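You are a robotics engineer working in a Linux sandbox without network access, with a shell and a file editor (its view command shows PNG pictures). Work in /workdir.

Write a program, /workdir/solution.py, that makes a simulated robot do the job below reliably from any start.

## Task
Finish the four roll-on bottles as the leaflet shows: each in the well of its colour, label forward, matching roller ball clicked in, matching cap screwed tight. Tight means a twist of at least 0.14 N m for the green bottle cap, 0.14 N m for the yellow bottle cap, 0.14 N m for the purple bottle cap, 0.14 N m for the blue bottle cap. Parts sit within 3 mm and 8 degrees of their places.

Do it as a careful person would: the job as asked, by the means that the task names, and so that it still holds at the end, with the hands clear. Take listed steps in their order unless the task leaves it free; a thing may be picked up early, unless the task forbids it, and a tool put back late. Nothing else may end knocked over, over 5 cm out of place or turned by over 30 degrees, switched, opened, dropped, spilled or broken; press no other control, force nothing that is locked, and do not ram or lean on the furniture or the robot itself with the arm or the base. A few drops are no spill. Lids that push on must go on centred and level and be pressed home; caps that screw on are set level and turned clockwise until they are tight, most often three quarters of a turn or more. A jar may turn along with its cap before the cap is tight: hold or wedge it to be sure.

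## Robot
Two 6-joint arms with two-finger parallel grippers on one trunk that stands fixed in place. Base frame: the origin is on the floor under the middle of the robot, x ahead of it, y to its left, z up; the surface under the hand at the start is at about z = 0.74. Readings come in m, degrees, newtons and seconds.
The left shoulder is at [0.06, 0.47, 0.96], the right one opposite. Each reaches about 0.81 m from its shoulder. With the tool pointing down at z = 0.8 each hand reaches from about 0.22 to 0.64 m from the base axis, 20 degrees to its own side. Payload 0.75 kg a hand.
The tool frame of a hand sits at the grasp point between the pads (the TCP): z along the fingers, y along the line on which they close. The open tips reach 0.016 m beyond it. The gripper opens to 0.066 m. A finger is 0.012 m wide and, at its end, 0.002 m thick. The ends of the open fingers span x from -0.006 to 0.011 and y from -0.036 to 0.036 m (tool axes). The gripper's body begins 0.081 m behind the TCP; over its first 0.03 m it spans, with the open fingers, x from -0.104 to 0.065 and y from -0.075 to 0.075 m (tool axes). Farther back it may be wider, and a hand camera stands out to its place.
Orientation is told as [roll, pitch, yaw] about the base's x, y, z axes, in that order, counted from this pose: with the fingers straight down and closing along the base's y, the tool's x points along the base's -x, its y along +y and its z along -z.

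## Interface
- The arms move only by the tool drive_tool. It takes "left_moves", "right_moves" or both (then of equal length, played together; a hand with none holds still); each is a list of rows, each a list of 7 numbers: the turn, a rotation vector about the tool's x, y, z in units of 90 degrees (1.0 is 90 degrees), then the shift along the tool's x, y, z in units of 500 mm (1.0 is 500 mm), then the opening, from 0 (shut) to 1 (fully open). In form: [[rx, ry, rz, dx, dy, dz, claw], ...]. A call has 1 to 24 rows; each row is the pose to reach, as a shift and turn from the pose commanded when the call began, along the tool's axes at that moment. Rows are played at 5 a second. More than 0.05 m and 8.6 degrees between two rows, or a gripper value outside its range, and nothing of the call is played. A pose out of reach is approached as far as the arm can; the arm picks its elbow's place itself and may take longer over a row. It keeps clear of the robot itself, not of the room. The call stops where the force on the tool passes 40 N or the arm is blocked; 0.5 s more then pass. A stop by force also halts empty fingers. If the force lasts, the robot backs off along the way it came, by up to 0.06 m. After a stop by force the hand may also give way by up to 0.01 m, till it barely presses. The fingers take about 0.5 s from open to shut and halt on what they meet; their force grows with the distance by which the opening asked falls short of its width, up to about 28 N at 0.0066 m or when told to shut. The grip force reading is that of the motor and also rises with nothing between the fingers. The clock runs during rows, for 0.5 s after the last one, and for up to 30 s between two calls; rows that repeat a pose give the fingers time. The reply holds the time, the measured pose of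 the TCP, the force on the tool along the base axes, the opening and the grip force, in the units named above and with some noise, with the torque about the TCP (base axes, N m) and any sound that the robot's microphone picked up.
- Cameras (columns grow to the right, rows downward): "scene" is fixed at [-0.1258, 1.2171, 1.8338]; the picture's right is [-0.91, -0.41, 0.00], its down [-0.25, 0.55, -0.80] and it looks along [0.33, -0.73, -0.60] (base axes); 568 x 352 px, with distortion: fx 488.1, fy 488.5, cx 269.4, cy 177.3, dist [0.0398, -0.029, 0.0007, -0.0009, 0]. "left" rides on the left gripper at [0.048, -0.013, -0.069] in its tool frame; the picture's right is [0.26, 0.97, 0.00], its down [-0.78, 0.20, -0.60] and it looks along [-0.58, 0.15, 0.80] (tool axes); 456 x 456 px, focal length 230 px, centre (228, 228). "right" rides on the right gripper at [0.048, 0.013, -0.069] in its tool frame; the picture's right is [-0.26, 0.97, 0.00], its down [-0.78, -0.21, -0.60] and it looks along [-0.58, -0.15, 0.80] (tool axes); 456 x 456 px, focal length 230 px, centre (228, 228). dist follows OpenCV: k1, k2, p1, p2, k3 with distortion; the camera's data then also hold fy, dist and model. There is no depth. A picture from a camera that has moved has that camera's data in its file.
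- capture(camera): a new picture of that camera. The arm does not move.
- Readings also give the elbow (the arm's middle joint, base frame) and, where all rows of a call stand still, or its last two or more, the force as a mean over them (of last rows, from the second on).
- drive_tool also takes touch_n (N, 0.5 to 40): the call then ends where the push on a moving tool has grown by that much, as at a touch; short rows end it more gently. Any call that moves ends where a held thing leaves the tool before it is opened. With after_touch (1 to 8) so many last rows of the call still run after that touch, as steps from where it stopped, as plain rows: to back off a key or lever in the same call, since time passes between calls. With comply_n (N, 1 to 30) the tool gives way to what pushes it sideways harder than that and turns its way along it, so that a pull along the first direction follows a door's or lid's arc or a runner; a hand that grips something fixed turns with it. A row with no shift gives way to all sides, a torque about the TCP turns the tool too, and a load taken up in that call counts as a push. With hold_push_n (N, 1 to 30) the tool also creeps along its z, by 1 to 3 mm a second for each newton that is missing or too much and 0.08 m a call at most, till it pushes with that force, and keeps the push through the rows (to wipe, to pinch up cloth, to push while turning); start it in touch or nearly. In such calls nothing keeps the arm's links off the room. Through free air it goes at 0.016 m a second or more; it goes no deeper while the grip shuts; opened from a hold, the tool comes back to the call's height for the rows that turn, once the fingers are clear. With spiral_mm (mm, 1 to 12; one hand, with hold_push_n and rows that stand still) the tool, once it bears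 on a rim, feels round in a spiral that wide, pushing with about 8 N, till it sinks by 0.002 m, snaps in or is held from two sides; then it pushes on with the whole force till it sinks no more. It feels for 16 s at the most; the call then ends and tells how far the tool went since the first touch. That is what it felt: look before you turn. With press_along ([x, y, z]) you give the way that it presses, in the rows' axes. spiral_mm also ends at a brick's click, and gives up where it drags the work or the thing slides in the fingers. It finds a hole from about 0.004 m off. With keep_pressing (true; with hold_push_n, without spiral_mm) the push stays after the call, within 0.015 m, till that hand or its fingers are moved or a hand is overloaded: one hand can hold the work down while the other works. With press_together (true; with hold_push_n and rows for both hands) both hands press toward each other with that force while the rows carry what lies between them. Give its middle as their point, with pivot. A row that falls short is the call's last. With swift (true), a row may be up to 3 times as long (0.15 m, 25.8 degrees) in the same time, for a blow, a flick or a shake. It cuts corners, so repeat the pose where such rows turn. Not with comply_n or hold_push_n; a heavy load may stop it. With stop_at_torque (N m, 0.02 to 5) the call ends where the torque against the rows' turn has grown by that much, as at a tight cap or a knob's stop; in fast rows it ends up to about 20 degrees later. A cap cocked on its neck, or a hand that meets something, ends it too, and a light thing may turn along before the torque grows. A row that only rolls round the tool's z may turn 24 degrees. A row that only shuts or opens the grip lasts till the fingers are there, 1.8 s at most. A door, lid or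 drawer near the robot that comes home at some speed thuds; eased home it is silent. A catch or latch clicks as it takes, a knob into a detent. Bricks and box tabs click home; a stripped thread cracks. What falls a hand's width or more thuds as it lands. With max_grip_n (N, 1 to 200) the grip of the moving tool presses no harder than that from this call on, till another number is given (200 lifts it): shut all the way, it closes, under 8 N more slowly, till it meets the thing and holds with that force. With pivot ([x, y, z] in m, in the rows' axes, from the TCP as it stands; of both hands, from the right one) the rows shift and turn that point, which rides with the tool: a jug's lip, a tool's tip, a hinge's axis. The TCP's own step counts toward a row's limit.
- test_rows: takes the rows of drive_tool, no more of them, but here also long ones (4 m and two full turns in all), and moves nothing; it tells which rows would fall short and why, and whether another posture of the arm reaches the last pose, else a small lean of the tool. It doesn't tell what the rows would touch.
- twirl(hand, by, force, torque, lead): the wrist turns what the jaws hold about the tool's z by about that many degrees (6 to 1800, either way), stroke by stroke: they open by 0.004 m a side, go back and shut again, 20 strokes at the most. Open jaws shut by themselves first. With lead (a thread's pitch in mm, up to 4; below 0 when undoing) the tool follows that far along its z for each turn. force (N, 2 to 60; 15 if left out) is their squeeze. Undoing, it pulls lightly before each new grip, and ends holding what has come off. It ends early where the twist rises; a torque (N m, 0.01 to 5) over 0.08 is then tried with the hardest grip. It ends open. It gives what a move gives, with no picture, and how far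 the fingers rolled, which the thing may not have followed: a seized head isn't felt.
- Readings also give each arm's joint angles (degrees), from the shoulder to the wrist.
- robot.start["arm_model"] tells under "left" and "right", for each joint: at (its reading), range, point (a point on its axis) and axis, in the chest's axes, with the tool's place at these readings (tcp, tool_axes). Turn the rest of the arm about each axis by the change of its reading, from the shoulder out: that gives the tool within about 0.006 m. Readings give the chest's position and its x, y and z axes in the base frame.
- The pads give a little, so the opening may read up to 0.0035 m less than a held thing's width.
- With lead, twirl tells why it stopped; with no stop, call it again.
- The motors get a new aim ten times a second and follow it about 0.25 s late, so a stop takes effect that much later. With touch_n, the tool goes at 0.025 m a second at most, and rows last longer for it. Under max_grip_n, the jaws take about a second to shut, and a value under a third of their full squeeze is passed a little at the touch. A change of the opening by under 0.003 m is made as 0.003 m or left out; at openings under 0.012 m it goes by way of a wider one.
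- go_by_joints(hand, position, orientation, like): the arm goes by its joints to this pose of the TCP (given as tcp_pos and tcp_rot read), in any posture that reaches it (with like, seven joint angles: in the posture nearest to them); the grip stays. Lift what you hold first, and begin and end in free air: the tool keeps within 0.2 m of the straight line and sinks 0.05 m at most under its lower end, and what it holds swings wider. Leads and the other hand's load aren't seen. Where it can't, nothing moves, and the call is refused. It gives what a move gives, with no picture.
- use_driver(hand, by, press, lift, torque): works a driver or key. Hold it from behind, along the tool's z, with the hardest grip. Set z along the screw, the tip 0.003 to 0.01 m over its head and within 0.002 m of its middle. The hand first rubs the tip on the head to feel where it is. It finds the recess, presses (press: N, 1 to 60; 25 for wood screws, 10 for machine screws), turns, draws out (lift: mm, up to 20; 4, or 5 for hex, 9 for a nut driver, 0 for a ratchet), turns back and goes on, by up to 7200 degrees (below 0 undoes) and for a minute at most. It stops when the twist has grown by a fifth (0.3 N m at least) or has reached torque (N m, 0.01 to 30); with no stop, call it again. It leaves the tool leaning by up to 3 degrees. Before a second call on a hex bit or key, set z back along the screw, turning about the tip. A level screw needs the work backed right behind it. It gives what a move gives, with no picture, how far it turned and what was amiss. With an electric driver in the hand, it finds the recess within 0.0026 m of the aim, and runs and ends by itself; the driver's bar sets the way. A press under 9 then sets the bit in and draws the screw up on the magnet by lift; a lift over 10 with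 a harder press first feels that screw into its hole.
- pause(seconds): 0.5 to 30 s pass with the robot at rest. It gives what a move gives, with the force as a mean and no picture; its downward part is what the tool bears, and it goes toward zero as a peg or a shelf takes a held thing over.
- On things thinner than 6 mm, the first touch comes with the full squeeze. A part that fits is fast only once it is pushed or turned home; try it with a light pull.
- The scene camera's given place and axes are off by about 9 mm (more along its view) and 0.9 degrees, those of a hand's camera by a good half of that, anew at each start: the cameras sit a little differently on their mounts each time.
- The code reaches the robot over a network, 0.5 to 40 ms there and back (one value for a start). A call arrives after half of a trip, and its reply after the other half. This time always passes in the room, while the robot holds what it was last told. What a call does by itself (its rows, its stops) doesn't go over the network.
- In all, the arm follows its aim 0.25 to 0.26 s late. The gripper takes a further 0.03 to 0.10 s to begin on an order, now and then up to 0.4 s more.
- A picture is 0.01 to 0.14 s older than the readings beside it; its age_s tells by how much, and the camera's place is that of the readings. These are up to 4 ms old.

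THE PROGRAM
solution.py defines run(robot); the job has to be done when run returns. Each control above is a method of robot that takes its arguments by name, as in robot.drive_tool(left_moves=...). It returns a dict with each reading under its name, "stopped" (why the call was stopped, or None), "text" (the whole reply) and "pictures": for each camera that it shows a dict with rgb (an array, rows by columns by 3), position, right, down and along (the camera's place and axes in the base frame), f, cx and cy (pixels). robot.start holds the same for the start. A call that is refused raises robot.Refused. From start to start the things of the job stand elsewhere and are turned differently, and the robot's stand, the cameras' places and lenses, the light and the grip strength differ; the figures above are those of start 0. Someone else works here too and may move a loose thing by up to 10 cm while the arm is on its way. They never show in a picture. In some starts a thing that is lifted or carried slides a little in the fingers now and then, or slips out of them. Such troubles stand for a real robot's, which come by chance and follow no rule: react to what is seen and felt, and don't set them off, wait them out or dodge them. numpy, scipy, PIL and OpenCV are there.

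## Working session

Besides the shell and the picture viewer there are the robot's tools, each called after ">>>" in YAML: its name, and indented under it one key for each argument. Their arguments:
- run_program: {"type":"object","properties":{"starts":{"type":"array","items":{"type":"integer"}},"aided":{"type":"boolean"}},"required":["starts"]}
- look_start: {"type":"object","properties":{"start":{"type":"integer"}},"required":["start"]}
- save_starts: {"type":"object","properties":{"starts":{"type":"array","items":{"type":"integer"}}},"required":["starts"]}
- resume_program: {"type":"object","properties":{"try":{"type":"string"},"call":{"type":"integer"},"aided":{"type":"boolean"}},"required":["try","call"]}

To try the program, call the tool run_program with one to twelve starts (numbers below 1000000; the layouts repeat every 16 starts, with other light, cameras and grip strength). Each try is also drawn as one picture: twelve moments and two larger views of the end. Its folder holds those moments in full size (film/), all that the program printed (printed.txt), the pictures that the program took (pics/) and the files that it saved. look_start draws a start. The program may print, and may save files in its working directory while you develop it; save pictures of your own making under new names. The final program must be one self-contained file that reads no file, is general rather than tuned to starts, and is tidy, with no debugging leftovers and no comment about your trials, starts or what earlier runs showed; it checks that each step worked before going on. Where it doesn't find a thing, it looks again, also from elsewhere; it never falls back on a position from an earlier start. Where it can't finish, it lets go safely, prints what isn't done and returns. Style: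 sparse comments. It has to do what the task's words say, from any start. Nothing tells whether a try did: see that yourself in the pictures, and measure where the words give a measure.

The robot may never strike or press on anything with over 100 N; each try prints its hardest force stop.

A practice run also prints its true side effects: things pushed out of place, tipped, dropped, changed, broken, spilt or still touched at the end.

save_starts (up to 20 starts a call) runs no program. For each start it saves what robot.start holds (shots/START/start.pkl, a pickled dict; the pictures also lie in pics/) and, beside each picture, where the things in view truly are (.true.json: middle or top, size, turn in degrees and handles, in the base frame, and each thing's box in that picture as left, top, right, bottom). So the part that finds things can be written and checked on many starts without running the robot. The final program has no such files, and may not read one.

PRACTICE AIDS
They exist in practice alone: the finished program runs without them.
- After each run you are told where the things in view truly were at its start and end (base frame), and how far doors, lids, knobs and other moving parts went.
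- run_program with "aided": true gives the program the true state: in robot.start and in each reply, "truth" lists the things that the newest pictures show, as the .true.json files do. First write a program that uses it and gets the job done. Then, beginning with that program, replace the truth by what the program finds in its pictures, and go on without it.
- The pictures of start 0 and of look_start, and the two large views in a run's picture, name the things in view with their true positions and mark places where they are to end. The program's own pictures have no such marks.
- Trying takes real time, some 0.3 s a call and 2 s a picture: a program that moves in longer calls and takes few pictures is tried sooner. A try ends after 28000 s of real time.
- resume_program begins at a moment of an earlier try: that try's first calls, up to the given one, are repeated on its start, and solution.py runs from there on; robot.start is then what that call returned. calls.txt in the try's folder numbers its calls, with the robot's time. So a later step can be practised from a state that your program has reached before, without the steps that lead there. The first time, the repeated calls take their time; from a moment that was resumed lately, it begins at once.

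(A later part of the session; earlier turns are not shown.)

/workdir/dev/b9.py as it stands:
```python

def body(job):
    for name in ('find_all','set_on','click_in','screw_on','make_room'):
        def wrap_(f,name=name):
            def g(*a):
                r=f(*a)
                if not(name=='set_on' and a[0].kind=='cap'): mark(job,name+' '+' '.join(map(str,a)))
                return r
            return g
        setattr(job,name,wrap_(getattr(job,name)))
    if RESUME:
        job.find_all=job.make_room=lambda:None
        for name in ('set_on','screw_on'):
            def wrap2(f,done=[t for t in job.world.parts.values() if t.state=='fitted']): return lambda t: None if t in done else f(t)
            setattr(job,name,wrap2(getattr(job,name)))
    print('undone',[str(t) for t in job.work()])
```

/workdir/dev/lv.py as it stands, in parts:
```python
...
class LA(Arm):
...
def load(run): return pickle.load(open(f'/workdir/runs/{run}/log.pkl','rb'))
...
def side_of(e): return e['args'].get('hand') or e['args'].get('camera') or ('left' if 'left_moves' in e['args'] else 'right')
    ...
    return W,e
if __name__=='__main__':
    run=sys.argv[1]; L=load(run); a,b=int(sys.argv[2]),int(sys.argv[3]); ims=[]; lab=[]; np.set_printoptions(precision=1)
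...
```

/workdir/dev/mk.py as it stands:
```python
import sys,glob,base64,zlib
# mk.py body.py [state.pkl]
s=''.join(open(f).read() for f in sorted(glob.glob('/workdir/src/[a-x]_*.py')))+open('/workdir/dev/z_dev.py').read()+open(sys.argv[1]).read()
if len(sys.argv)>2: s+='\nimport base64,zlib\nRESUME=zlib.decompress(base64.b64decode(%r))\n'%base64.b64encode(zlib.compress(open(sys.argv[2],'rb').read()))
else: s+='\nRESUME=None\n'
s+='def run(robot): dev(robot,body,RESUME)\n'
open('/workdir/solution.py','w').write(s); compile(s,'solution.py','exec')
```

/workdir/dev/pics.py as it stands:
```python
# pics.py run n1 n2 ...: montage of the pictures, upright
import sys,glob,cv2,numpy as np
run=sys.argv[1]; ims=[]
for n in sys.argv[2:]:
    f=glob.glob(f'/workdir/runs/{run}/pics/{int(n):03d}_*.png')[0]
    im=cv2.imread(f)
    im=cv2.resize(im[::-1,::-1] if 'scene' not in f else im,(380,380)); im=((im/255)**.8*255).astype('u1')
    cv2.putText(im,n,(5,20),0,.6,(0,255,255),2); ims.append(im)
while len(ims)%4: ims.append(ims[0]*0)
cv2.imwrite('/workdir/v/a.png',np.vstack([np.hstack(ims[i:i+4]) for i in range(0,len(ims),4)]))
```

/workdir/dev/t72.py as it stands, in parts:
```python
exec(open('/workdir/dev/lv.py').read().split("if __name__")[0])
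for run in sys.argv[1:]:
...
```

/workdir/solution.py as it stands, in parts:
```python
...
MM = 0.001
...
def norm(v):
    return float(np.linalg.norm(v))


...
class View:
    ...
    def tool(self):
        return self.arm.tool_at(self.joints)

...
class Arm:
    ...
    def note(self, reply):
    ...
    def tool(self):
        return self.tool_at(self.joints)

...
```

View /workdir/v/a.png

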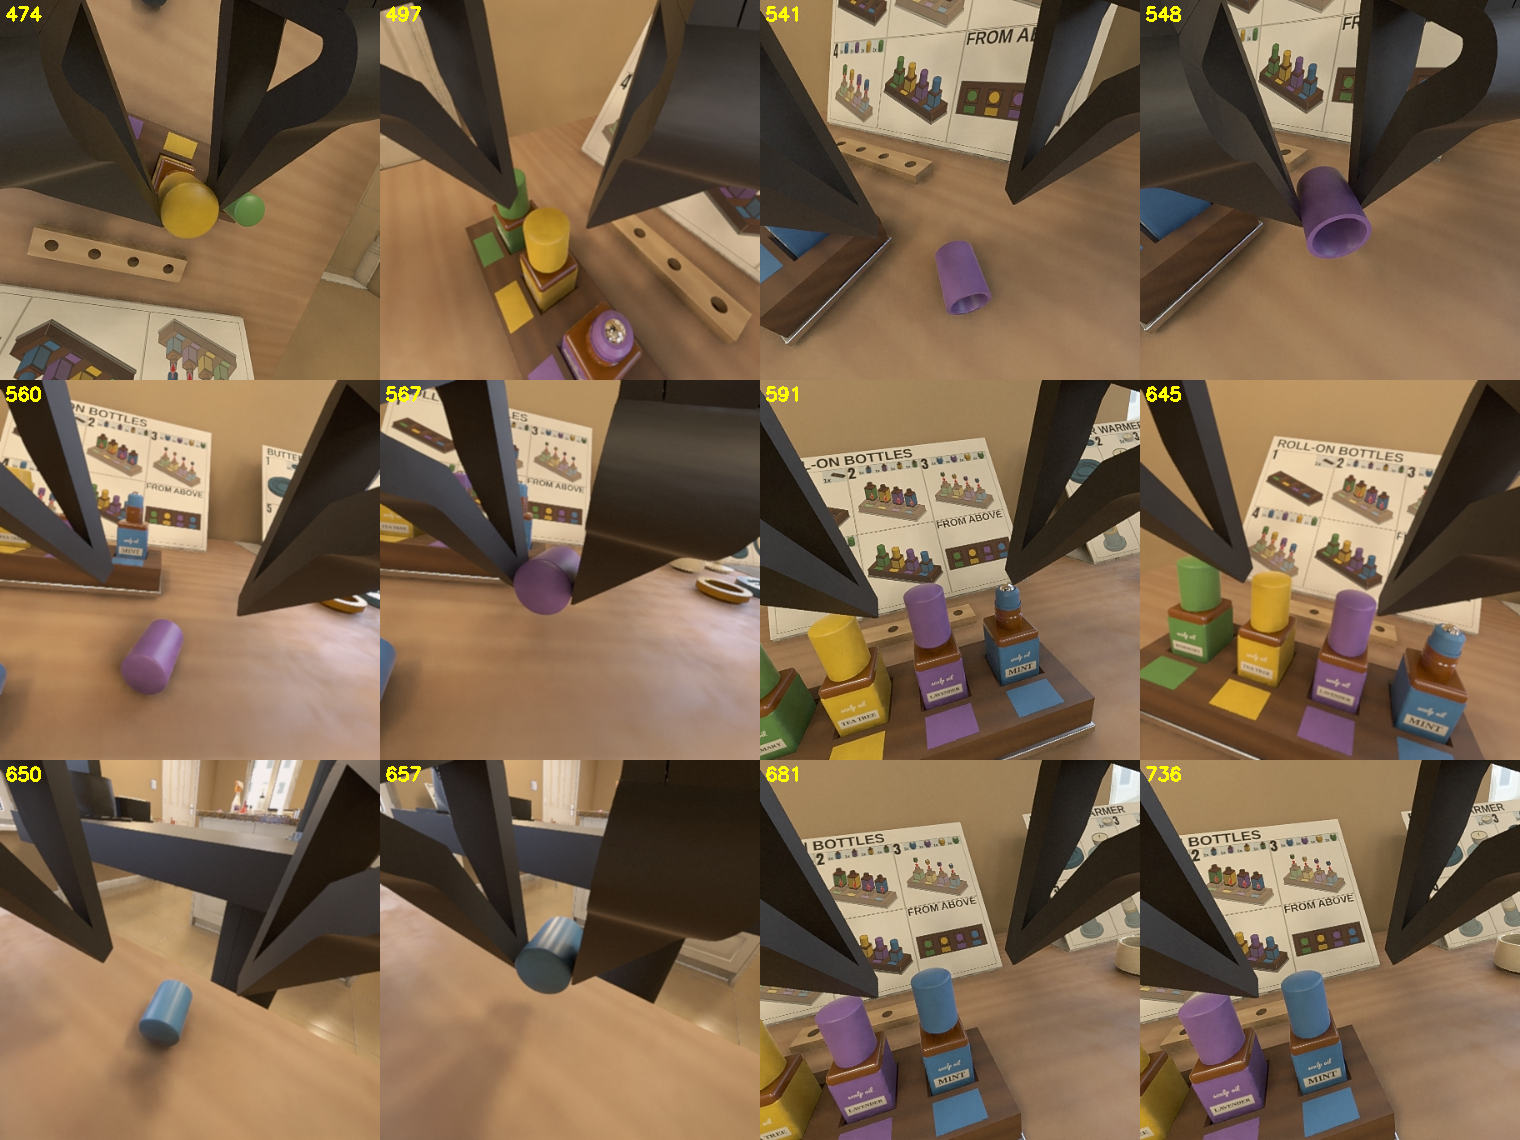

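```bash
cd /workdir && python3 dev/pics.py 027_start1015 367 369 375 378 459 462 537 540 542 548 550 555
```

```text
(no output)
```

View /workdir/v/a.png

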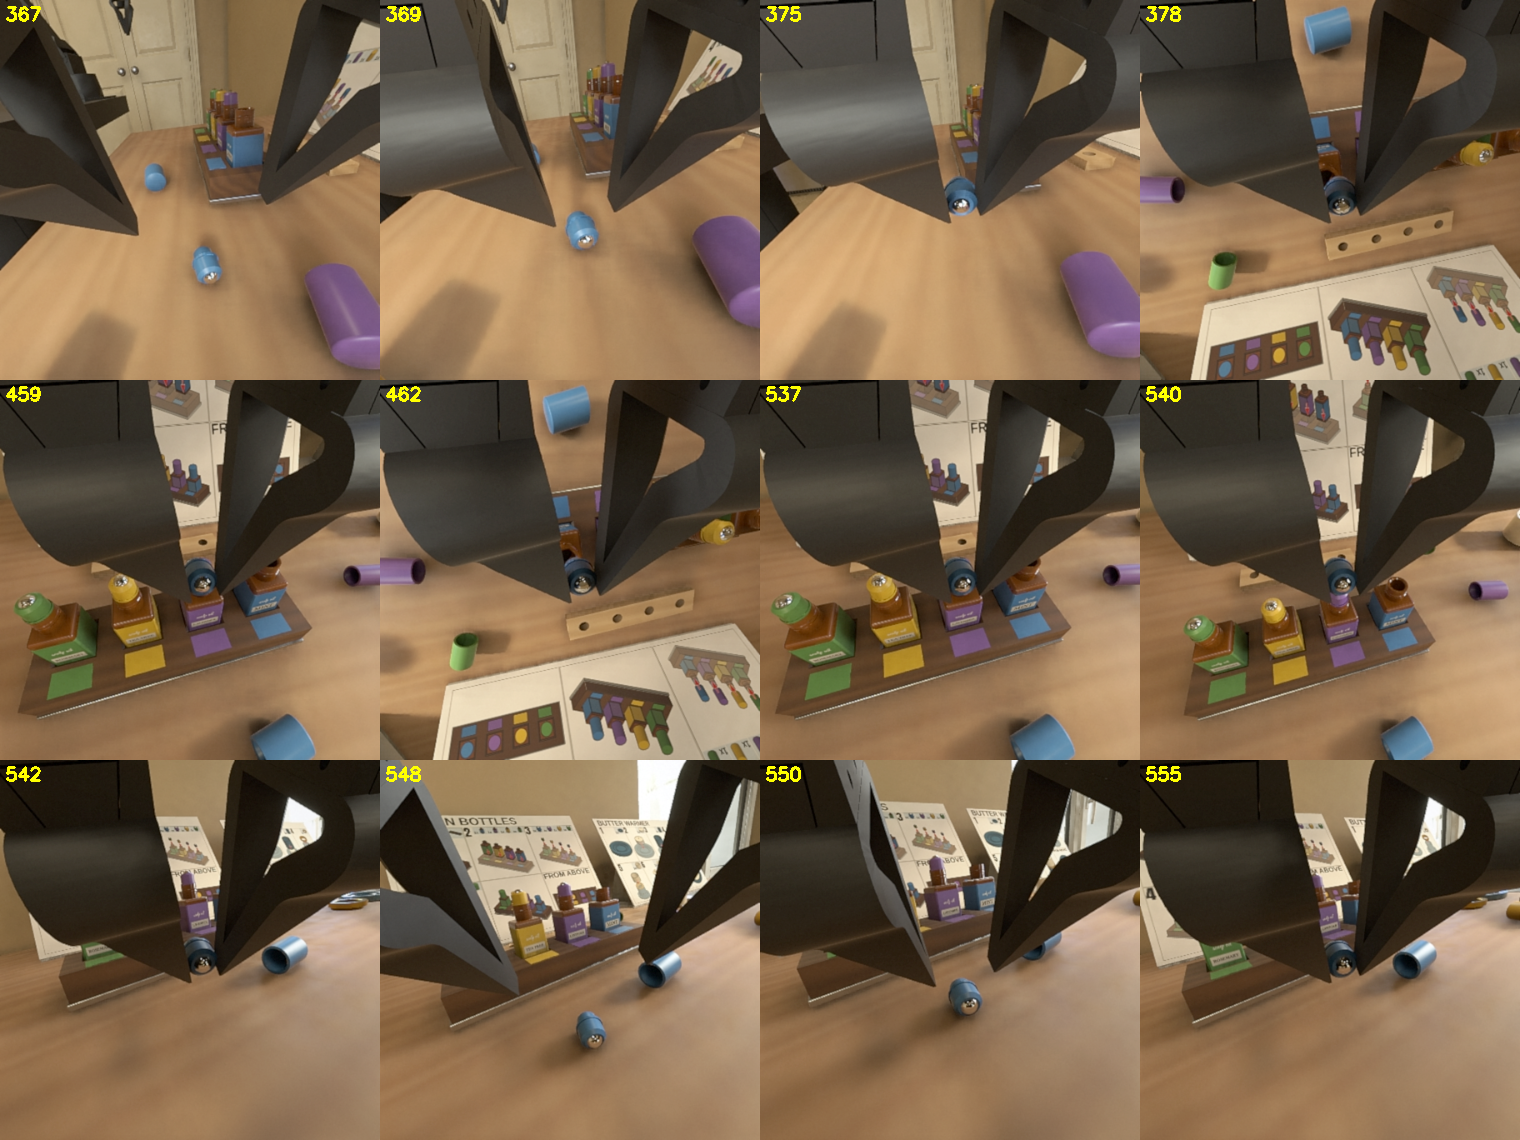

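>>> run_program:
  starts: [1020,1021,1022,1023,1024,1025,1026,1027]

```text
start 1020: the program ran to its end; ended at 1137 s after 687 calls; force stops 0; side effects: none; picture: runs/028_start1020/film.png
truly, at the start (base frame, m): bottle rack middle [0.494, -0.014, 0.756], turned 98.0 degrees; green roll-on bottle middle [0.587, 0.114, 0.777], turned 104.0 degrees; yellow roll-on bottle middle [0.355, 0.203, 0.777], turned -13.0 degrees; purple roll-on bottle middle [0.484, 0.222, 0.777], turned -144.0 degrees; blue roll-on bottle middle [0.564, 0.228, 0.777], turned 111.0 degrees; green roller ball insert middle [0.363, -0.231, 0.748], turned 94.0 degrees; green bottle cap middle [0.616, -0.19, 0.752], turned -29.0 degrees; yellow roller ball insert middle [0.473, 0.159, 0.749], turned 40.0 degrees; yellow bottle cap middle [0.463, -0.243, 0.752], turned -95.0 degrees; purple roller ball insert middle [0.455, -0.181, 0.749], turned 10.0 degrees; purple bottle cap middle [0.542, -0.196, 0.752], turned -68.0 degrees; blue roller ball insert middle [0.56, -0.275, 0.748], turned -139.0 degrees; blue bottle cap middle [0.381, -0.176, 0.752], turned -124.0 degrees; warmer chimney middle [0.39, -0.42, 0.767], turned -90.0 degrees; brass collar middle [0.485, -0.385, 0.747], turned -90.0 degrees; tea light middle [0.38, -0.51, 0.748], turned -90.0 degrees
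truly, at the end (base frame, m): bottle rack middle [0.495, -0.014, 0.756], turned 98.0 degrees; green roll-on bottle middle [0.501, -0.096, 0.787], turned 99.0 degrees; yellow roll-on bottle middle [0.493, -0.042, 0.787], turned 99.0 degrees; purple roll-on bottle middle [0.485, 0.013, 0.787], turned 98.0 degrees; blue roll-on bottle middle [0.477, 0.067, 0.787], turned 99.0 degrees; green bottle cap middle [0.501, -0.096, 0.825], turned 168.0 degrees; yellow bottle cap middle [0.493, -0.042, 0.825], turned -179.0 degrees; purple bottle cap middle [0.485, 0.013, 0.825], turned 162.0 degrees; blue bottle cap middle [0.477, 0.067, 0.825], turned 170.0 degrees; warmer chimney middle [0.39, -0.42, 0.767], turned -90.0 degrees; tea light middle [0.38, -0.51, 0.748], turned -90.0 degrees; brass collar middle [0.485, -0.385, 0.747], turned -90.0 degrees; warmer base middle [0.5, -0.49, 0.747], turned -90.0 degrees; melting cup middle [0.59, -0.415, 0.762], turned -90.0 degrees; melting cup lid middle [0.615, -0.51, 0.755], turned -90.0 degrees
All four bottles are finished.

start 1021: the program ran to its end; ended at 1057 s after 619 calls; force stops 0; side effects: none; picture: runs/028_start1021/film.png
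truly, at the start (base frame, m): bottle rack middle [0.453, 0.06, 0.756], turned -93.0 degrees; green roll-on bottle middle [0.514, 0.238, 0.777], turned 156.0 degrees; yellow roll-on bottle middle [0.34, 0.268, 0.777], turned -85.0 degrees; purple roll-on bottle middle [0.281, 0.049, 0.777], turned 85.0 degrees; blue roll-on bottle middle [0.61, 0.29, 0.777], turned 155.0 degrees; green roller ball insert middle [0.377, 0.327, 0.748], turned -156.0 degrees; green bottle cap middle [0.585, -0.079, 0.752], turned 90.0 degrees; yellow roller ball insert middle [0.5, 0.307, 0.749], turned 113.0 degrees; yellow bottle cap middle [0.297, -0.066, 0.752], turned -39.0 degrees; purple roller ball insert middle [0.361, -0.103, 0.749], turned -148.0 degrees; purple bottle cap middle [0.444, -0.197, 0.752], turned 152.0 degrees; blue roller ball insert middle [0.361, -0.041, 0.748], turned 105.0 degrees; blue bottle cap middle [0.331, 0.126, 0.752], turned -64.0 degrees; warmer chimney middle [0.34, -0.32, 0.767], turned -90.0 degrees; brass collar middle [0.435, -0.285, 0.747], turned -90.0 degrees; roller holder middle [0.575, 0.06, 0.746], turned -90.0 degrees
truly, at the end (base frame, m): bottle rack middle [0.453, 0.06, 0.756], turned -93.0 degrees; green roll-on bottle middle [0.464, 0.142, 0.787], turned -95.0 degrees; yellow roll-on bottle middle [0.461, 0.087, 0.787], turned -91.0 degrees; purple roll-on bottle middle [0.458, 0.032, 0.787], turned -93.0 degrees; blue roll-on bottle middle [0.454, -0.022, 0.787], turned -93.0 degrees; green bottle cap middle [0.464, 0.142, 0.826], turned -162.0 degrees; yellow bottle cap middle [0.461, 0.087, 0.825], turned 179.0 degrees; purple bottle cap middle [0.458, 0.032, 0.825], turned -157.0 degrees; blue bottle cap middle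 [0.454, -0.022, 0.825], turned 157.0 degrees; tea light middle [0.33, -0.41, 0.748], turned -90.0 degrees; warmer chimney middle [0.34, -0.32, 0.767], turned -90.0 degrees; warmer base middle [0.45, -0.39, 0.747], turned -90.0 degrees; brass collar middle [0.435, -0.285, 0.747], turned -90.0 degrees; melting cup middle [0.54, -0.315, 0.762], turned -90.0 degrees; melting cup lid middle [0.565, -0.41, 0.755], turned -90.0 degrees
All four bottles are finished.

start 1022: the program ran to its end; ended at 1056 s after 636 calls; force stops 0; side effects: none; picture: runs/028_start1022/film.png
truly, at the start (base frame, m): bottle rack middle [0.342, 0.095, 0.756], turned -32.0 degrees; green roll-on bottle middle [0.236, 0.237, 0.777], turned 84.0 degrees; yellow roll-on bottle middle [0.615, 0.387, 0.777], turned 163.0 degrees; purple roll-on bottle middle [0.339, 0.234, 0.777], turned 57.0 degrees; blue roll-on bottle middle [0.303, 0.302, 0.777], turned -137.0 degrees; green roller ball insert middle [0.576, 0.295, 0.748], turned 78.0 degrees; green bottle cap middle [0.478, 0.25, 0.752], turned 156.0 degrees; yellow roller ball insert middle [0.419, 0.326, 0.749], turned 174.0 degrees; yellow bottle cap middle [0.399, -0.079, 0.752], turned 79.0 degrees; purple roller ball insert middle [0.399, 0.253, 0.749], turned 115.0 degrees; purple bottle cap middle [0.337, -0.057, 0.752], turned -40.0 degrees; blue roller ball insert middle [0.451, -0.071, 0.748], turned -4.0 degrees; blue bottle cap middle [0.394, -0.138, 0.752], turned 50.0 degrees; brass collar middle [0.385, -0.235, 0.747], turned -90.0 degrees; warmer chimney middle [0.29, -0.27, 0.767], turned -90.0 degrees; roller holder middle [0.525, 0.11, 0.746], turned -90.0 degrees
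truly, at the end (base frame, m): bottle rack middle [0.342, 0.095, 0.756], turned -32.0 degrees; green roll-on bottle middle [0.275, 0.143, 0.787], turned -29.0 degrees; yellow roll-on bottle middle [0.322, 0.115, 0.787], turned -30.0 degrees; purple roll-on bottle middle [0.369, 0.086, 0.787], turned -30.0 degrees; blue roll-on bottle middle [0.416, 0.057, 0.787], turned -30.0 degrees; green bottle cap middle [0.275, 0.143, 0.825], turned 28.0 degrees; yellow bottle cap middle [0.322, 0.115, 0.825], turned -90.0 degrees; purple bottle cap middle [0.369, 0.086, 0.825], turned 41.0 degrees; blue bottle cap middle [0.416, 0.057, 0.825], turned 98.0 degrees; tea light middle [0.28, -0.36, 0.748], turned -90.0 degrees; warmer chimney middle [0.29, -0.27, 0.767], turned -90.0 degrees; warmer base middle [0.4, -0.34, 0.747], turned -90.0 degrees; brass collar middle [0.385, -0.235, 0.747], turned -90.0 degrees; melting cup middle [0.49, -0.265, 0.762], turned -90.0 degrees
All four bottles are finished.

start 1023: the program ran to its end; ended at 1145 s after 682 calls; force stops 0; side effects: none; picture: runs/028_start1023/film.png
truly, at the start (base frame, m): bottle rack middle [0.377, 0.026, 0.756], turned 115.0 degrees; green roll-on bottle middle [0.4, 0.276, 0.777], turned 178.0 degrees; yellow roll-on bottle middle [0.569, 0.164, 0.777], turned 24.0 degrees; purple roll-on bottle middle [0.317, 0.209, 0.777], turned -76.0 degrees; blue roll-on bottle middle [0.502, 0.259, 0.777], turned -72.0 degrees; green roller ball insert middle [0.386, 0.178, 0.748], turned -150.0 degrees; green bottle cap middle [0.502, 0.102, 0.752], turned -151.0 degrees; yellow roller ball insert middle [0.472, 0.196, 0.749], turned -51.0 degrees; yellow bottle cap middle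 [0.51, -0.18, 0.752], turned -178.0 degrees; purple roller ball insert middle [0.495, -0.032, 0.749], turned 55.0 degrees; purple bottle cap middle [0.358, -0.248, 0.752], turned -120.0 degrees; blue roller ball insert middle [0.576, -0.15, 0.748], turned 101.0 degrees; blue bottle cap middle [0.427, -0.237, 0.752], turned 60.0 degrees; warmer chimney middle [0.34, -0.37, 0.767], turned -90.0 degrees; brass collar middle [0.435, -0.335, 0.747], turned -90.0 degrees; roller holder middle [0.575, 0.01, 0.746], turned -90.0 degrees
truly, at the end (base frame, m): bottle rack middle [0.377, 0.026, 0.756], turned 115.0 degrees; green roll-on bottle middle [0.406, -0.052, 0.787], turned 114.0 degrees; yellow roll-on bottle middle [0.383, -0.001, 0.787], turned 116.0 degrees; purple roll-on bottle middle [0.36, 0.049, 0.787], turned 117.0 degrees; blue roll-on bottle middle [0.337, 0.099, 0.787], turned 117.0 degrees; green bottle cap middle [0.406, -0.052, 0.825], turned -163.0 degrees; yellow bottle cap middle [0.383, -0.001, 0.825], turned -175.0 degrees; purple bottle cap middle [0.36, 0.049, 0.825], turned -161.0 degrees; blue bottle cap middle [0.337, 0.099, 0.825], turned 77.0 degrees; warmer chimney middle [0.34, -0.37, 0.767], turned -90.0 degrees; tea light middle [0.33, -0.46, 0.748], turned -90.0 degrees; warmer base middle [0.45, -0.44, 0.747], turned -90.0 degrees; brass collar middle [0.435, -0.335, 0.747], turned -90.0 degrees; melting cup middle [0.54, -0.365, 0.762], turned -90.0 degrees; melting cup lid middle [0.565, -0.46, 0.755], turned -90.0 degrees
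the green roller has moved
All four bottles are finished.

start 1024: the program ran to its end; ended at 1161 s after 699 calls; force stops 0; side effects: none; picture: runs/028_start1024/film.png
truly, at the start (base frame, m): bottle rack middle [0.466, 0.049, 0.756], turned -91.0 degrees; green roll-on bottle middle [0.382, 0.087, 0.777], turned -26.0 degrees; yellow roll-on bottle middle [0.431, -0.139, 0.777], turned 155.0 degrees; purple roll-on bottle middle [0.322, 0.28, 0.777], turned 37.0 degrees; blue roll-on bottle middle [0.558, 0.153, 0.777], turned -100.0 degrees; green roller ball insert middle [0.571, -0.195, 0.748], turned -18.0 degrees; green bottle cap middle [0.509, -0.134, 0.752], turned 77.0 degrees; yellow roller ball insert middle [0.309, -0.077, 0.749], turned -117.0 degrees; yellow bottle cap middle [0.308, 0.012, 0.752], turned 50.0 degrees; purple roller ball insert middle [0.37, 0.171, 0.749], turned -48.0 degrees; purple bottle cap middle [0.331, -0.264, 0.752], turned -41.0 degrees; blue roller ball insert middle [0.497, 0.268, 0.748], turned -138.0 degrees; blue bottle cap middle [0.563, -0.267, 0.752], turned 157.0 degrees; roller holder middle [0.575, 0.01, 0.746], turned -90.0 degrees; warmer chimney middle [0.34, -0.37, 0.767], turned -90.0 degrees; brass collar middle [0.435, -0.335, 0.747], turned -90.0 degrees
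truly, at the end (base frame, m): bottle rack middle [0.466, 0.048, 0.756], turned -91.0 degrees; green roll-on bottle middle [0.474, 0.131, 0.787], turned -90.0 degrees; yellow roll-on bottle middle [0.473, 0.076, 0.787], turned -92.0 degrees; purple roll-on bottle middle [0.471, 0.021, 0.787], turned -90.0 degrees; blue roll-on bottle middle [0.47, -0.034, 0.787], turned -91.0 degrees; green bottle cap middle [0.474, 0.131, 0.825], turned -134.0 degrees; yellow bottle cap middle [0.473, 0.076, 0.825], turned 175.0 degrees; purple bottle cap middle [0.471, 0.021, 0.825], turned -169.0 degrees; blue roller ball insert middle [0.47, -0.034, 0.828], turned -176.0 degrees; blue bottle cap middle [0.47, -0.034, 0.825], turned 134.0 degrees; warmer chimney middle [0.34, -0.37, 0.767], turned -90.0 degrees; tea light middle [0.33, -0.46, 0.748], turned -90.0 degrees; warmer base middle [0.45, -0.44, 0.747], turned -90.0 degrees; brass collar middle [0.435, -0.335, 0.747], turned -90.0 degrees; melting cup middle [0.54, -0.365, 0.762], turned -90.0 degrees; melting cup lid middle [0.565, -0.46, 0.755], turned -90.0 degrees
the green roller has moved
the green roller has moved
All four bottles are finished.

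start 1025: the program ran to its end; ended at 1237 s after 743 calls; force stops 0; side effects: none; picture: runs/028_start1025/film.png
truly, at the start (base frame, m): bottle rack middle [0.455, -0.058, 0.756], turned -90.0 degrees; green roll-on bottle middle [0.34, -0.043, 0.777], turned -12.0 degrees; yellow roll-on bottle middle [0.675, 0.22, 0.777], turned -41.0 degrees; purple roll-on bottle middle [0.439, 0.229, 0.777], turned 44.0 degrees; blue roll-on bottle middle [0.333, 0.198, 0.777], turned 49.0 degrees; green roller ball insert middle [0.394, 0.175, 0.748], turned 129.0 degrees; green bottle cap middle [0.352, -0.246, 0.752], turned -87.0 degrees; yellow roller ball insert middle [0.545, 0.189, 0.749], turned -134.0 degrees; yellow bottle cap middle [0.545, -0.249, 0.752], turned -145.0 degrees; purple roller ball insert middle [0.457, -0.228, 0.749], turned 107.0 degrees; purple bottle cap middle [0.298, -0.302, 0.752], turned 123.0 degrees; blue roller ball insert middle [0.529, 0.103, 0.748], turned 83.0 degrees; blue bottle cap middle [0.316, 0.04, 0.752], turned 19.0 degrees; warmer chimney middle [0.34, -0.42, 0.767], turned -90.0 degrees; brass collar middle [0.435, -0.385, 0.747], turned -90.0 degrees; roller holder middle [0.575, -0.04, 0.746], turned -90.0 degrees
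truly, at the end (base frame, m): bottle rack middle [0.455, -0.058, 0.756], turned -89.0 degrees; green roll-on bottle middle [0.46, 0.025, 0.787], turned -89.0 degrees; yellow roll-on bottle middle [0.461, -0.03, 0.787], turned -88.0 degrees; purple roll-on bottle middle [0.461, -0.085, 0.787], turned -91.0 degrees; blue roll-on bottle middle [0.462, -0.14, 0.787], turned -88.0 degrees; green bottle cap middle [0.46, 0.025, 0.826], turned -175.0 degrees; yellow roller ball insert middle [0.461, -0.03, 0.828], turned 139.0 degrees; yellow bottle cap middle [0.461, -0.03, 0.825], turned 167.0 degrees; purple bottle cap middle [0.461, -0.085, 0.825], turned 173.0 degrees; blue bottle cap middle [0.462, -0.14, 0.825], turned -178.0 degrees; warmer chimney middle [0.34, -0.42, 0.767], turned -90.0 degrees; tea light middle [0.33, -0.51, 0.748], turned -90.0 degrees; brass collar middle [0.435, -0.385, 0.747], turned -90.0 degrees; warmer base middle [0.45, -0.49, 0.747], turned -90.0 degrees; melting cup middle [0.54, -0.415, 0.762], turned -90.0 degrees; melting cup lid middle [0.565, -0.51, 0.755], turned -90.0 degrees
the purple bottle slipped out of the fingers
the blue bottle slipped out of the fingers
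All four bottles are finished.

start 1026: the program ran to its end; ended at 1016 s after 611 calls; force stops 0; side effects: none; picture: runs/028_start1026/film.png
truly, at the start (base frame, m): bottle rack middle [0.438, 0.088, 0.756], turned -89.0 degrees; green roll-on bottle middle [0.572, 0.252, 0.777], turned -157.0 degrees; yellow roll-on bottle middle [0.41, 0.317, 0.777], turned 21.0 degrees; purple roll-on bottle middle [0.52, 0.131, 0.777], turned 160.0 degrees; blue roll-on bottle middle [0.352, 0.148, 0.777], turned 52.0 degrees; green roller ball insert middle [0.525, 0.34, 0.748], turned -128.0 degrees; green bottle cap middle [0.486, -0.209, 0.752], turned -117.0 degrees; yellow roller ball insert middle [0.301, 0.107, 0.749], turned -29.0 degrees; yellow bottle cap middle [0.376, -0.212, 0.752], turned -11.0 degrees; purple roller ball insert middle [0.282, -0.061, 0.749], turned 97.0 degrees; purple bottle cap middle [0.38, -0.087, 0.752], turned -92.0 degrees; blue roller ball insert middle [0.348, 0.011, 0.748], turned 147.0 degrees; blue bottle cap middle [0.503, -0.083, 0.752], turned 109.0 degrees; warmer chimney middle [0.34, -0.32, 0.767], turned -90.0 degrees; brass collar middle [0.435, -0.285, 0.747], turned -90.0 degrees; melting cup middle [0.54, -0.315, 0.762], turned -90.0 degrees
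truly, at the end (base frame, m): bottle rack middle [0.437, 0.088, 0.756], turned -90.0 degrees; green roll-on bottle middle [0.444, 0.17, 0.787], turned -88.0 degrees; yellow roll-on bottle middle [0.443, 0.115, 0.787], turned -88.0 degrees; purple roll-on bottle middle [0.443, 0.06, 0.787], turned -89.0 degrees; blue roll-on bottle middle [0.443, 0.005, 0.787], turned -90.0 degrees; green bottle cap middle [0.444, 0.17, 0.825], turned -153.0 degrees; yellow bottle cap middle [0.443, 0.115, 0.825], turned -158.0 degrees; purple bottle cap middle [0.443, 0.06, 0.825], turned -173.0 degrees; blue bottle cap middle [0.443, 0.005, 0.825], turned -180.0 degrees; tea light middle [0.33, -0.41, 0.748], turned -90.0 degrees; warmer chimney middle [0.34, -0.32, 0.767], turned -90.0 degrees; warmer base middle [0.45, -0.39, 0.747], turned -90.0 degrees; melting cup middle [0.54, -0.315, 0.762], turned -90.0 degrees; melting cup lid middle [0.565, -0.41, 0.755], turned -90.0 degrees
All four bottles are finished.

start 1027: the program ran to its end; ended at 1114 s after 686 calls; force stops 0; side effects: none; picture: runs/028_start1027/film.png
truly, at the start (base frame, m): bottle rack middle [0.537, 0.163, 0.756], turned -89.0 degrees; green roll-on bottle middle [0.494, -0.034, 0.777], turned 98.0 degrees; yellow roll-on bottle middle [0.437, 0.214, 0.777], turned 127.0 degrees; purple roll-on bottle middle [0.336, 0.14, 0.777], turned -28.0 degrees; blue roll-on bottle middle [0.379, 0.303, 0.777], turned -135.0 degrees; green roller ball insert middle [0.594, -0.076, 0.748], turned 32.0 degrees; green bottle cap middle [0.351, -0.129, 0.752], turned 159.0 degrees; yellow roller ball insert middle [0.536, 0.331, 0.749], turned 8.0 degrees; yellow bottle cap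 middle [0.62, -0.213, 0.752], turned -34.0 degrees; purple roller ball insert middle [0.512, -0.081, 0.749], turned 5.0 degrees; purple bottle cap middle [0.477, -0.195, 0.752], turned 70.0 degrees; blue roller ball insert middle [0.421, -0.072, 0.748], turned 118.0 degrees; blue bottle cap middle [0.419, 0.122, 0.752], turned -163.0 degrees; warmer chimney middle [0.39, -0.32, 0.767], turned -90.0 degrees; brass collar middle [0.485, -0.285, 0.747], turned -90.0 degrees
truly, at the end (base frame, m): bottle rack middle [0.537, 0.162, 0.756], turned -89.0 degrees; green roll-on bottle middle [0.542, 0.245, 0.787], turned -89.0 degrees; yellow roll-on bottle middle [0.543, 0.19, 0.787], turned -87.0 degrees; purple roll-on bottle middle [0.543, 0.135, 0.787], turned -89.0 degrees; blue roll-on bottle middle [0.544, 0.08, 0.787], turned -88.0 degrees; green bottle cap middle [0.542, 0.245, 0.825], turned 96.0 degrees; yellow bottle cap middle [0.543, 0.19, 0.825], turned -102.0 degrees; purple bottle cap middle [0.543, 0.135, 0.825], turned -159.0 degrees; blue bottle cap middle [0.544, 0.08, 0.825], turned -173.0 degrees; tea light middle [0.38, -0.41, 0.748], turned -90.0 degrees; warmer chimney middle [0.39, -0.32, 0.767], turned -90.0 degrees; warmer base middle [0.5, -0.39, 0.747], turned -90.0 degrees; brass collar middle [0.485, -0.285, 0.747], turned -90.0 degrees; melting cup middle [0.59, -0.315, 0.762], turned -90.0 degrees
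the green cap has moved
the yellow cap has moved
All four bottles are finished.
```

```bash
cd /workdir && cp solution.py dev/final_027.py && python3 dev/mk.py dev/b9.py
```

```text
(no output)
```

>>> run_program:
  starts: [1015,1024,1027]
  aided: true

```text
start 1015: the program ran to its end; ended at 1132 s after 682 calls; force stops 0; side effects: none; picture: runs/029_start1015/film.png
truly, at the start (base frame, m): bottle rack middle [0.454, -0.04, 0.756], turned -90.0 degrees; green roll-on bottle middle [0.575, 0.08, 0.777], turned -107.0 degrees; yellow roll-on bottle middle [0.344, -0.012, 0.777], turned -13.0 degrees; purple roll-on bottle middle [0.501, 0.141, 0.777], turned -31.0 degrees; blue roll-on bottle middle [0.559, 0.176, 0.777], turned 24.0 degrees; green roller ball insert middle [0.526, 0.018, 0.749], turned -38.0 degrees; green bottle cap middle [0.569, -0.248, 0.752], turned 154.0 degrees; yellow roller ball insert middle [0.518, 0.095, 0.749], turned 179.0 degrees; yellow bottle cap middle [0.333, -0.304, 0.752], turned -26.0 degrees; purple roller ball insert middle [0.319, -0.204, 0.749], turned -76.0 degrees; purple bottle cap middle [0.463, -0.272, 0.752], turned 77.0 degrees; blue roller ball insert middle [0.403, -0.234, 0.748], turned -152.0 degrees; blue bottle cap middle [0.524, -0.042, 0.752], turned 85.0 degrees; warmer chimney middle [0.34, -0.42, 0.767], turned -90.0 degrees; brass collar middle [0.435, -0.385, 0.747], turned -90.0 degrees; roller holder middle [0.575, -0.04, 0.746], turned -90.0 degrees
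truly, at the end (base frame, m): bottle rack middle [0.454, -0.04, 0.756], turned -90.0 degrees; green roll-on bottle middle [0.46, 0.042, 0.787], turned -91.0 degrees; yellow roll-on bottle middle [0.46, -0.012, 0.787], turned -90.0 degrees; purple roll-on bottle middle [0.46, -0.067, 0.787], turned -89.0 degrees; blue roll-on bottle middle [0.46, -0.122, 0.787], turned -91.0 degrees; green bottle cap middle [0.46, 0.042, 0.825], turned -131.0 degrees; yellow bottle cap middle [0.46, -0.012, 0.825], turned 180.0 degrees; purple bottle cap middle [0.46, -0.067, 0.825], turned 177.0 degrees; blue roller ball insert middle [0.46, -0.122, 0.828], turned -145.0 degrees; blue bottle cap middle [0.46, -0.122, 0.825], turned 161.0 degrees; warmer chimney middle [0.34, -0.42, 0.767], turned -90.0 degrees; tea light middle [0.33, -0.51, 0.748], turned -90.0 degrees; brass collar middle [0.435, -0.385, 0.747], turned -90.0 degrees; warmer base middle [0.45, -0.49, 0.747], turned -90.0 degrees; melting cup middle [0.54, -0.415, 0.762], turned -90.0 degrees; melting cup lid middle [0.565, -0.51, 0.755], turned -90.0 degrees
=find_all 48 =make_room 81 =gb 117 =yb 145 =pb 186 =bb 231 =gr 256 =yr 299 =pr 323 =br 364 =gc 452 =yc 534 =pc 608 =bc 681 undone []

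start 1024: the program ran to its end; ended at 1143 s after 682 calls; force stops 0; side effects: none; picture: runs/029_start1024/film.png
truly, at the start (base frame, m): bottle rack middle [0.466, 0.049, 0.756], turned -91.0 degrees; green roll-on bottle middle [0.382, 0.087, 0.777], turned -26.0 degrees; yellow roll-on bottle middle [0.431, -0.139, 0.777], turned 155.0 degrees; purple roll-on bottle middle [0.322, 0.28, 0.777], turned 37.0 degrees; blue roll-on bottle middle [0.558, 0.153, 0.777], turned -100.0 degrees; green roller ball insert middle [0.571, -0.195, 0.748], turned -18.0 degrees; green bottle cap middle [0.509, -0.134, 0.752], turned 77.0 degrees; yellow roller ball insert middle [0.309, -0.077, 0.749], turned -117.0 degrees; yellow bottle cap middle [0.308, 0.012, 0.752], turned 50.0 degrees; purple roller ball insert middle [0.37, 0.171, 0.749], turned -48.0 degrees; purple bottle cap middle [0.331, -0.264, 0.752], turned -41.0 degrees; blue roller ball insert middle [0.497, 0.268, 0.748], turned -138.0 degrees; blue bottle cap middle [0.563, -0.267, 0.752], turned 157.0 degrees; roller holder middle [0.575, 0.01, 0.746], turned -90.0 degrees; warmer chimney middle [0.34, -0.37, 0.767], turned -90.0 degrees; brass collar middle [0.435, -0.335, 0.747], turned -90.0 degrees
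truly, at the end (base frame, m): bottle rack middle [0.466, 0.048, 0.756], turned -91.0 degrees; green roll-on bottle middle [0.473, 0.131, 0.787], turned -92.0 degrees; yellow roll-on bottle middle [0.472, 0.076, 0.787], turned -91.0 degrees; purple roll-on bottle middle [0.472, 0.021, 0.787], turned -90.0 degrees; blue roll-on bottle middle [0.47, -0.034, 0.787], turned -91.0 degrees; green bottle cap middle [0.473, 0.131, 0.825], turned -152.0 degrees; yellow bottle cap middle [0.472, 0.076, 0.825], turned 179.0 degrees; purple bottle cap middle [0.472, 0.021, 0.825], turned -168.0 degrees; blue roller ball insert middle [0.47, -0.034, 0.828], turned -176.0 degrees; blue bottle cap middle [0.47, -0.034, 0.825], turned 166.0 degrees; warmer chimney middle [0.34, -0.37, 0.767], turned -90.0 degrees; tea light middle [0.33, -0.46, 0.748], turned -90.0 degrees; warmer base middle [0.45, -0.44, 0.747], turned -90.0 degrees; brass collar middle [0.435, -0.335, 0.747], turned -90.0 degrees; melting cup middle [0.54, -0.365, 0.762], turned -90.0 degrees; melting cup lid middle [0.565, -0.46, 0.755], turned -90.0 degrees
=find_all 48 =make_room 48 =gb 76 =yb 121 =pb 150 [#161 in row 13 (left hand): the held thing left the tool; the comma] the blue bottle slipped out of the fingers
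=bb 217 =gr 257 =yr 299 the purple roller has moved
=pr 330 =br 355 =gc 431 =yc 507 =pc 586 =bc 681 undone []

start 1027: the program ran to its end; ended at 1105 s after 682 calls; force stops 0; side effects: none; picture: runs/029_start1027/film.png
truly, at the start (base frame, m): bottle rack middle [0.537, 0.163, 0.756], turned -89.0 degrees; green roll-on bottle middle [0.494, -0.034, 0.777], turned 98.0 degrees; yellow roll-on bottle middle [0.437, 0.214, 0.777], turned 127.0 degrees; purple roll-on bottle middle [0.336, 0.14, 0.777], turned -28.0 degrees; blue roll-on bottle middle [0.379, 0.303, 0.777], turned -135.0 degrees; green roller ball insert middle [0.594, -0.076, 0.748], turned 32.0 degrees; green bottle cap middle [0.351, -0.129, 0.752], turned 159.0 degrees; yellow roller ball insert middle [0.536, 0.331, 0.749], turned 8.0 degrees; yellow bottle cap middle [0.62, -0.213, 0.752], turned -34.0 degrees; purple roller ball insert middle [0.512, -0.081, 0.749], turned 5.0 degrees; purple bottle cap middle [0.477, -0.195, 0.752], turned 70.0 degrees; blue roller ball insert middle [0.421, -0.072, 0.748], turned 118.0 degrees; blue bottle cap middle [0.419, 0.122, 0.752], turned -163.0 degrees; warmer chimney middle [0.39, -0.32, 0.767], turned -90.0 degrees; brass collar middle [0.485, -0.285, 0.747], turned -90.0 degrees
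truly, at the end (base frame, m): bottle rack middle [0.537, 0.162, 0.756], turned -89.0 degrees; green roll-on bottle middle [0.542, 0.245, 0.787], turned -87.0 degrees; yellow roll-on bottle middle [0.543, 0.19, 0.787], turned -88.0 degrees; purple roll-on bottle middle [0.544, 0.135, 0.787], turned -90.0 degrees; blue roll-on bottle middle [0.544, 0.08, 0.787], turned -89.0 degrees; green bottle cap middle [0.542, 0.245, 0.825], turned 171.0 degrees; yellow bottle cap middle [0.543, 0.19, 0.826], turned -151.0 degrees; purple bottle cap middle [0.544, 0.135, 0.825], turned -156.0 degrees; blue bottle cap middle [0.544, 0.08, 0.825], turned -158.0 degrees; tea light middle [0.38, -0.41, 0.748], turned -90.0 degrees; warmer chimney middle [0.39, -0.32, 0.767], turned -90.0 degrees; warmer base middle [0.5, -0.39, 0.747], turned -90.0 degrees; brass collar middle [0.485, -0.285, 0.747], turned -90.0 degrees; melting cup middle [0.59, -0.315, 0.762], turned -90.0 degrees
=find_all 48 =make_room 48 =gb 92 =yb 124 =pb 153 =bb 183 =gr 229 =yr 253 =pr 298 =br 324 =gc 414 =yc 505 =pc 596 =bc 681 undone []
```

```bash
cd /workdir && cp dev/final_027.py solution.py && cat > dev/t73.py <<'EOF'
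# things that moved while not held; taps per insertion
exec(open('/workdir/dev/lv.py').read().split("if __name__")[0])
np.set_printoptions(precision=0,suppress=True)
short=lambda n:n.replace(' roll-on','').replace(' ball insert','').replace(' bottle cap',' cap').replace('bottle rack','rack')
for run in sys.argv[1:]:
    L=load(run); last={}; taps={}; recent={}
    for e in L:
        st=[x.split(':')[0] for x in e['stack']]; held={a['held'] for a in e['arms'].values()}
        for h in held: recent[h]=e['n']
        if 'sink' in st:
            h=[h for h in held if h][0]; taps.setdefault(h,[0,set()]); taps[h][0]+=1
        for t in e['reply'].get('truth') or []:
            n=short(t['name']); p=np.array(t['centre'])
            if n in last and norm(p-last[n][0])>.004 and recent.get(n,-9)<last[n][1]-1 and 'screw' not in st:
                s=side_of(e); A=LA(s,e['arms'][s]); A.note(e['reply'])
                print(run[-4:],'%d..%d'%(last[n][1],e['n']),n,last[n][0]/MM,(p-last[n][0])/MM,'/'.join(x for x in st[-7:] if x not in('play','follow','call')),'hand',A.tool[:3,3]/MM)
            last[n]=p,e['n']
    print(run[-4:],{k[0]+k.split()[1][0]:v[0] for k,v in taps.items()})
EOF
python3 dev/t73.py 029_start1015 029_start1024 029_start1027
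```

```text
1015 167..168 purple bottle [335.   0. 777.] [2. 4. 0.] g/set_on/insert/fetch/take/open_to hand [337.   1. 788.]
1015 330..331 blue roller [ 403. -234.  748.] [4. 1. 3.] g/click_in/insert/fetch/take/open_to hand [ 409. -242.  760.]
1015 385..386 green cap [ 354. -160.  752.] [4. 1. 5.] g/set_on/insert/fetch/take/open_to hand [ 363. -167.  760.]
1015 {'gb': 12, 'yb': 6, 'pb': 5, 'bb': 12, 'gr': 8, 'yr': 8, 'pr': 7, 'br': 18, 'gc': 13, 'yc': 13, 'pc': 13, 'bc': 13}
1024 280..281 yellow roller [ 374. -123.  749.] [-3. -2.  2.] g/click_in/insert/fetch/take/open_to hand [ 372. -109.  755.]
1024 301..302 purple roller [370. 171. 749.] [42. 38.  0.] click_in/insert/fetch/take/travel hand [381. 167. 808.]
1024 {'gb': 7, 'yb': 7, 'pb': 6, 'bb': 11, 'gr': 7, 'yr': 9, 'pr': 7, 'br': 8, 'gc': 13, 'yc': 13, 'pc': 12, 'bc': 12}
1027 55..56 purple roller [512. -81. 749.] [0. 4. 0.] set_on/insert/fetch/take/move hand [501. -29. 826.]
1027 {'gb': 7, 'yb': 12, 'pb': 12, 'bb': 7, 'gr': 7, 'yr': 7, 'pr': 8, 'br': 8, 'gc': 13, 'yc': 12, 'pc': 12, 'bc': 13}
```

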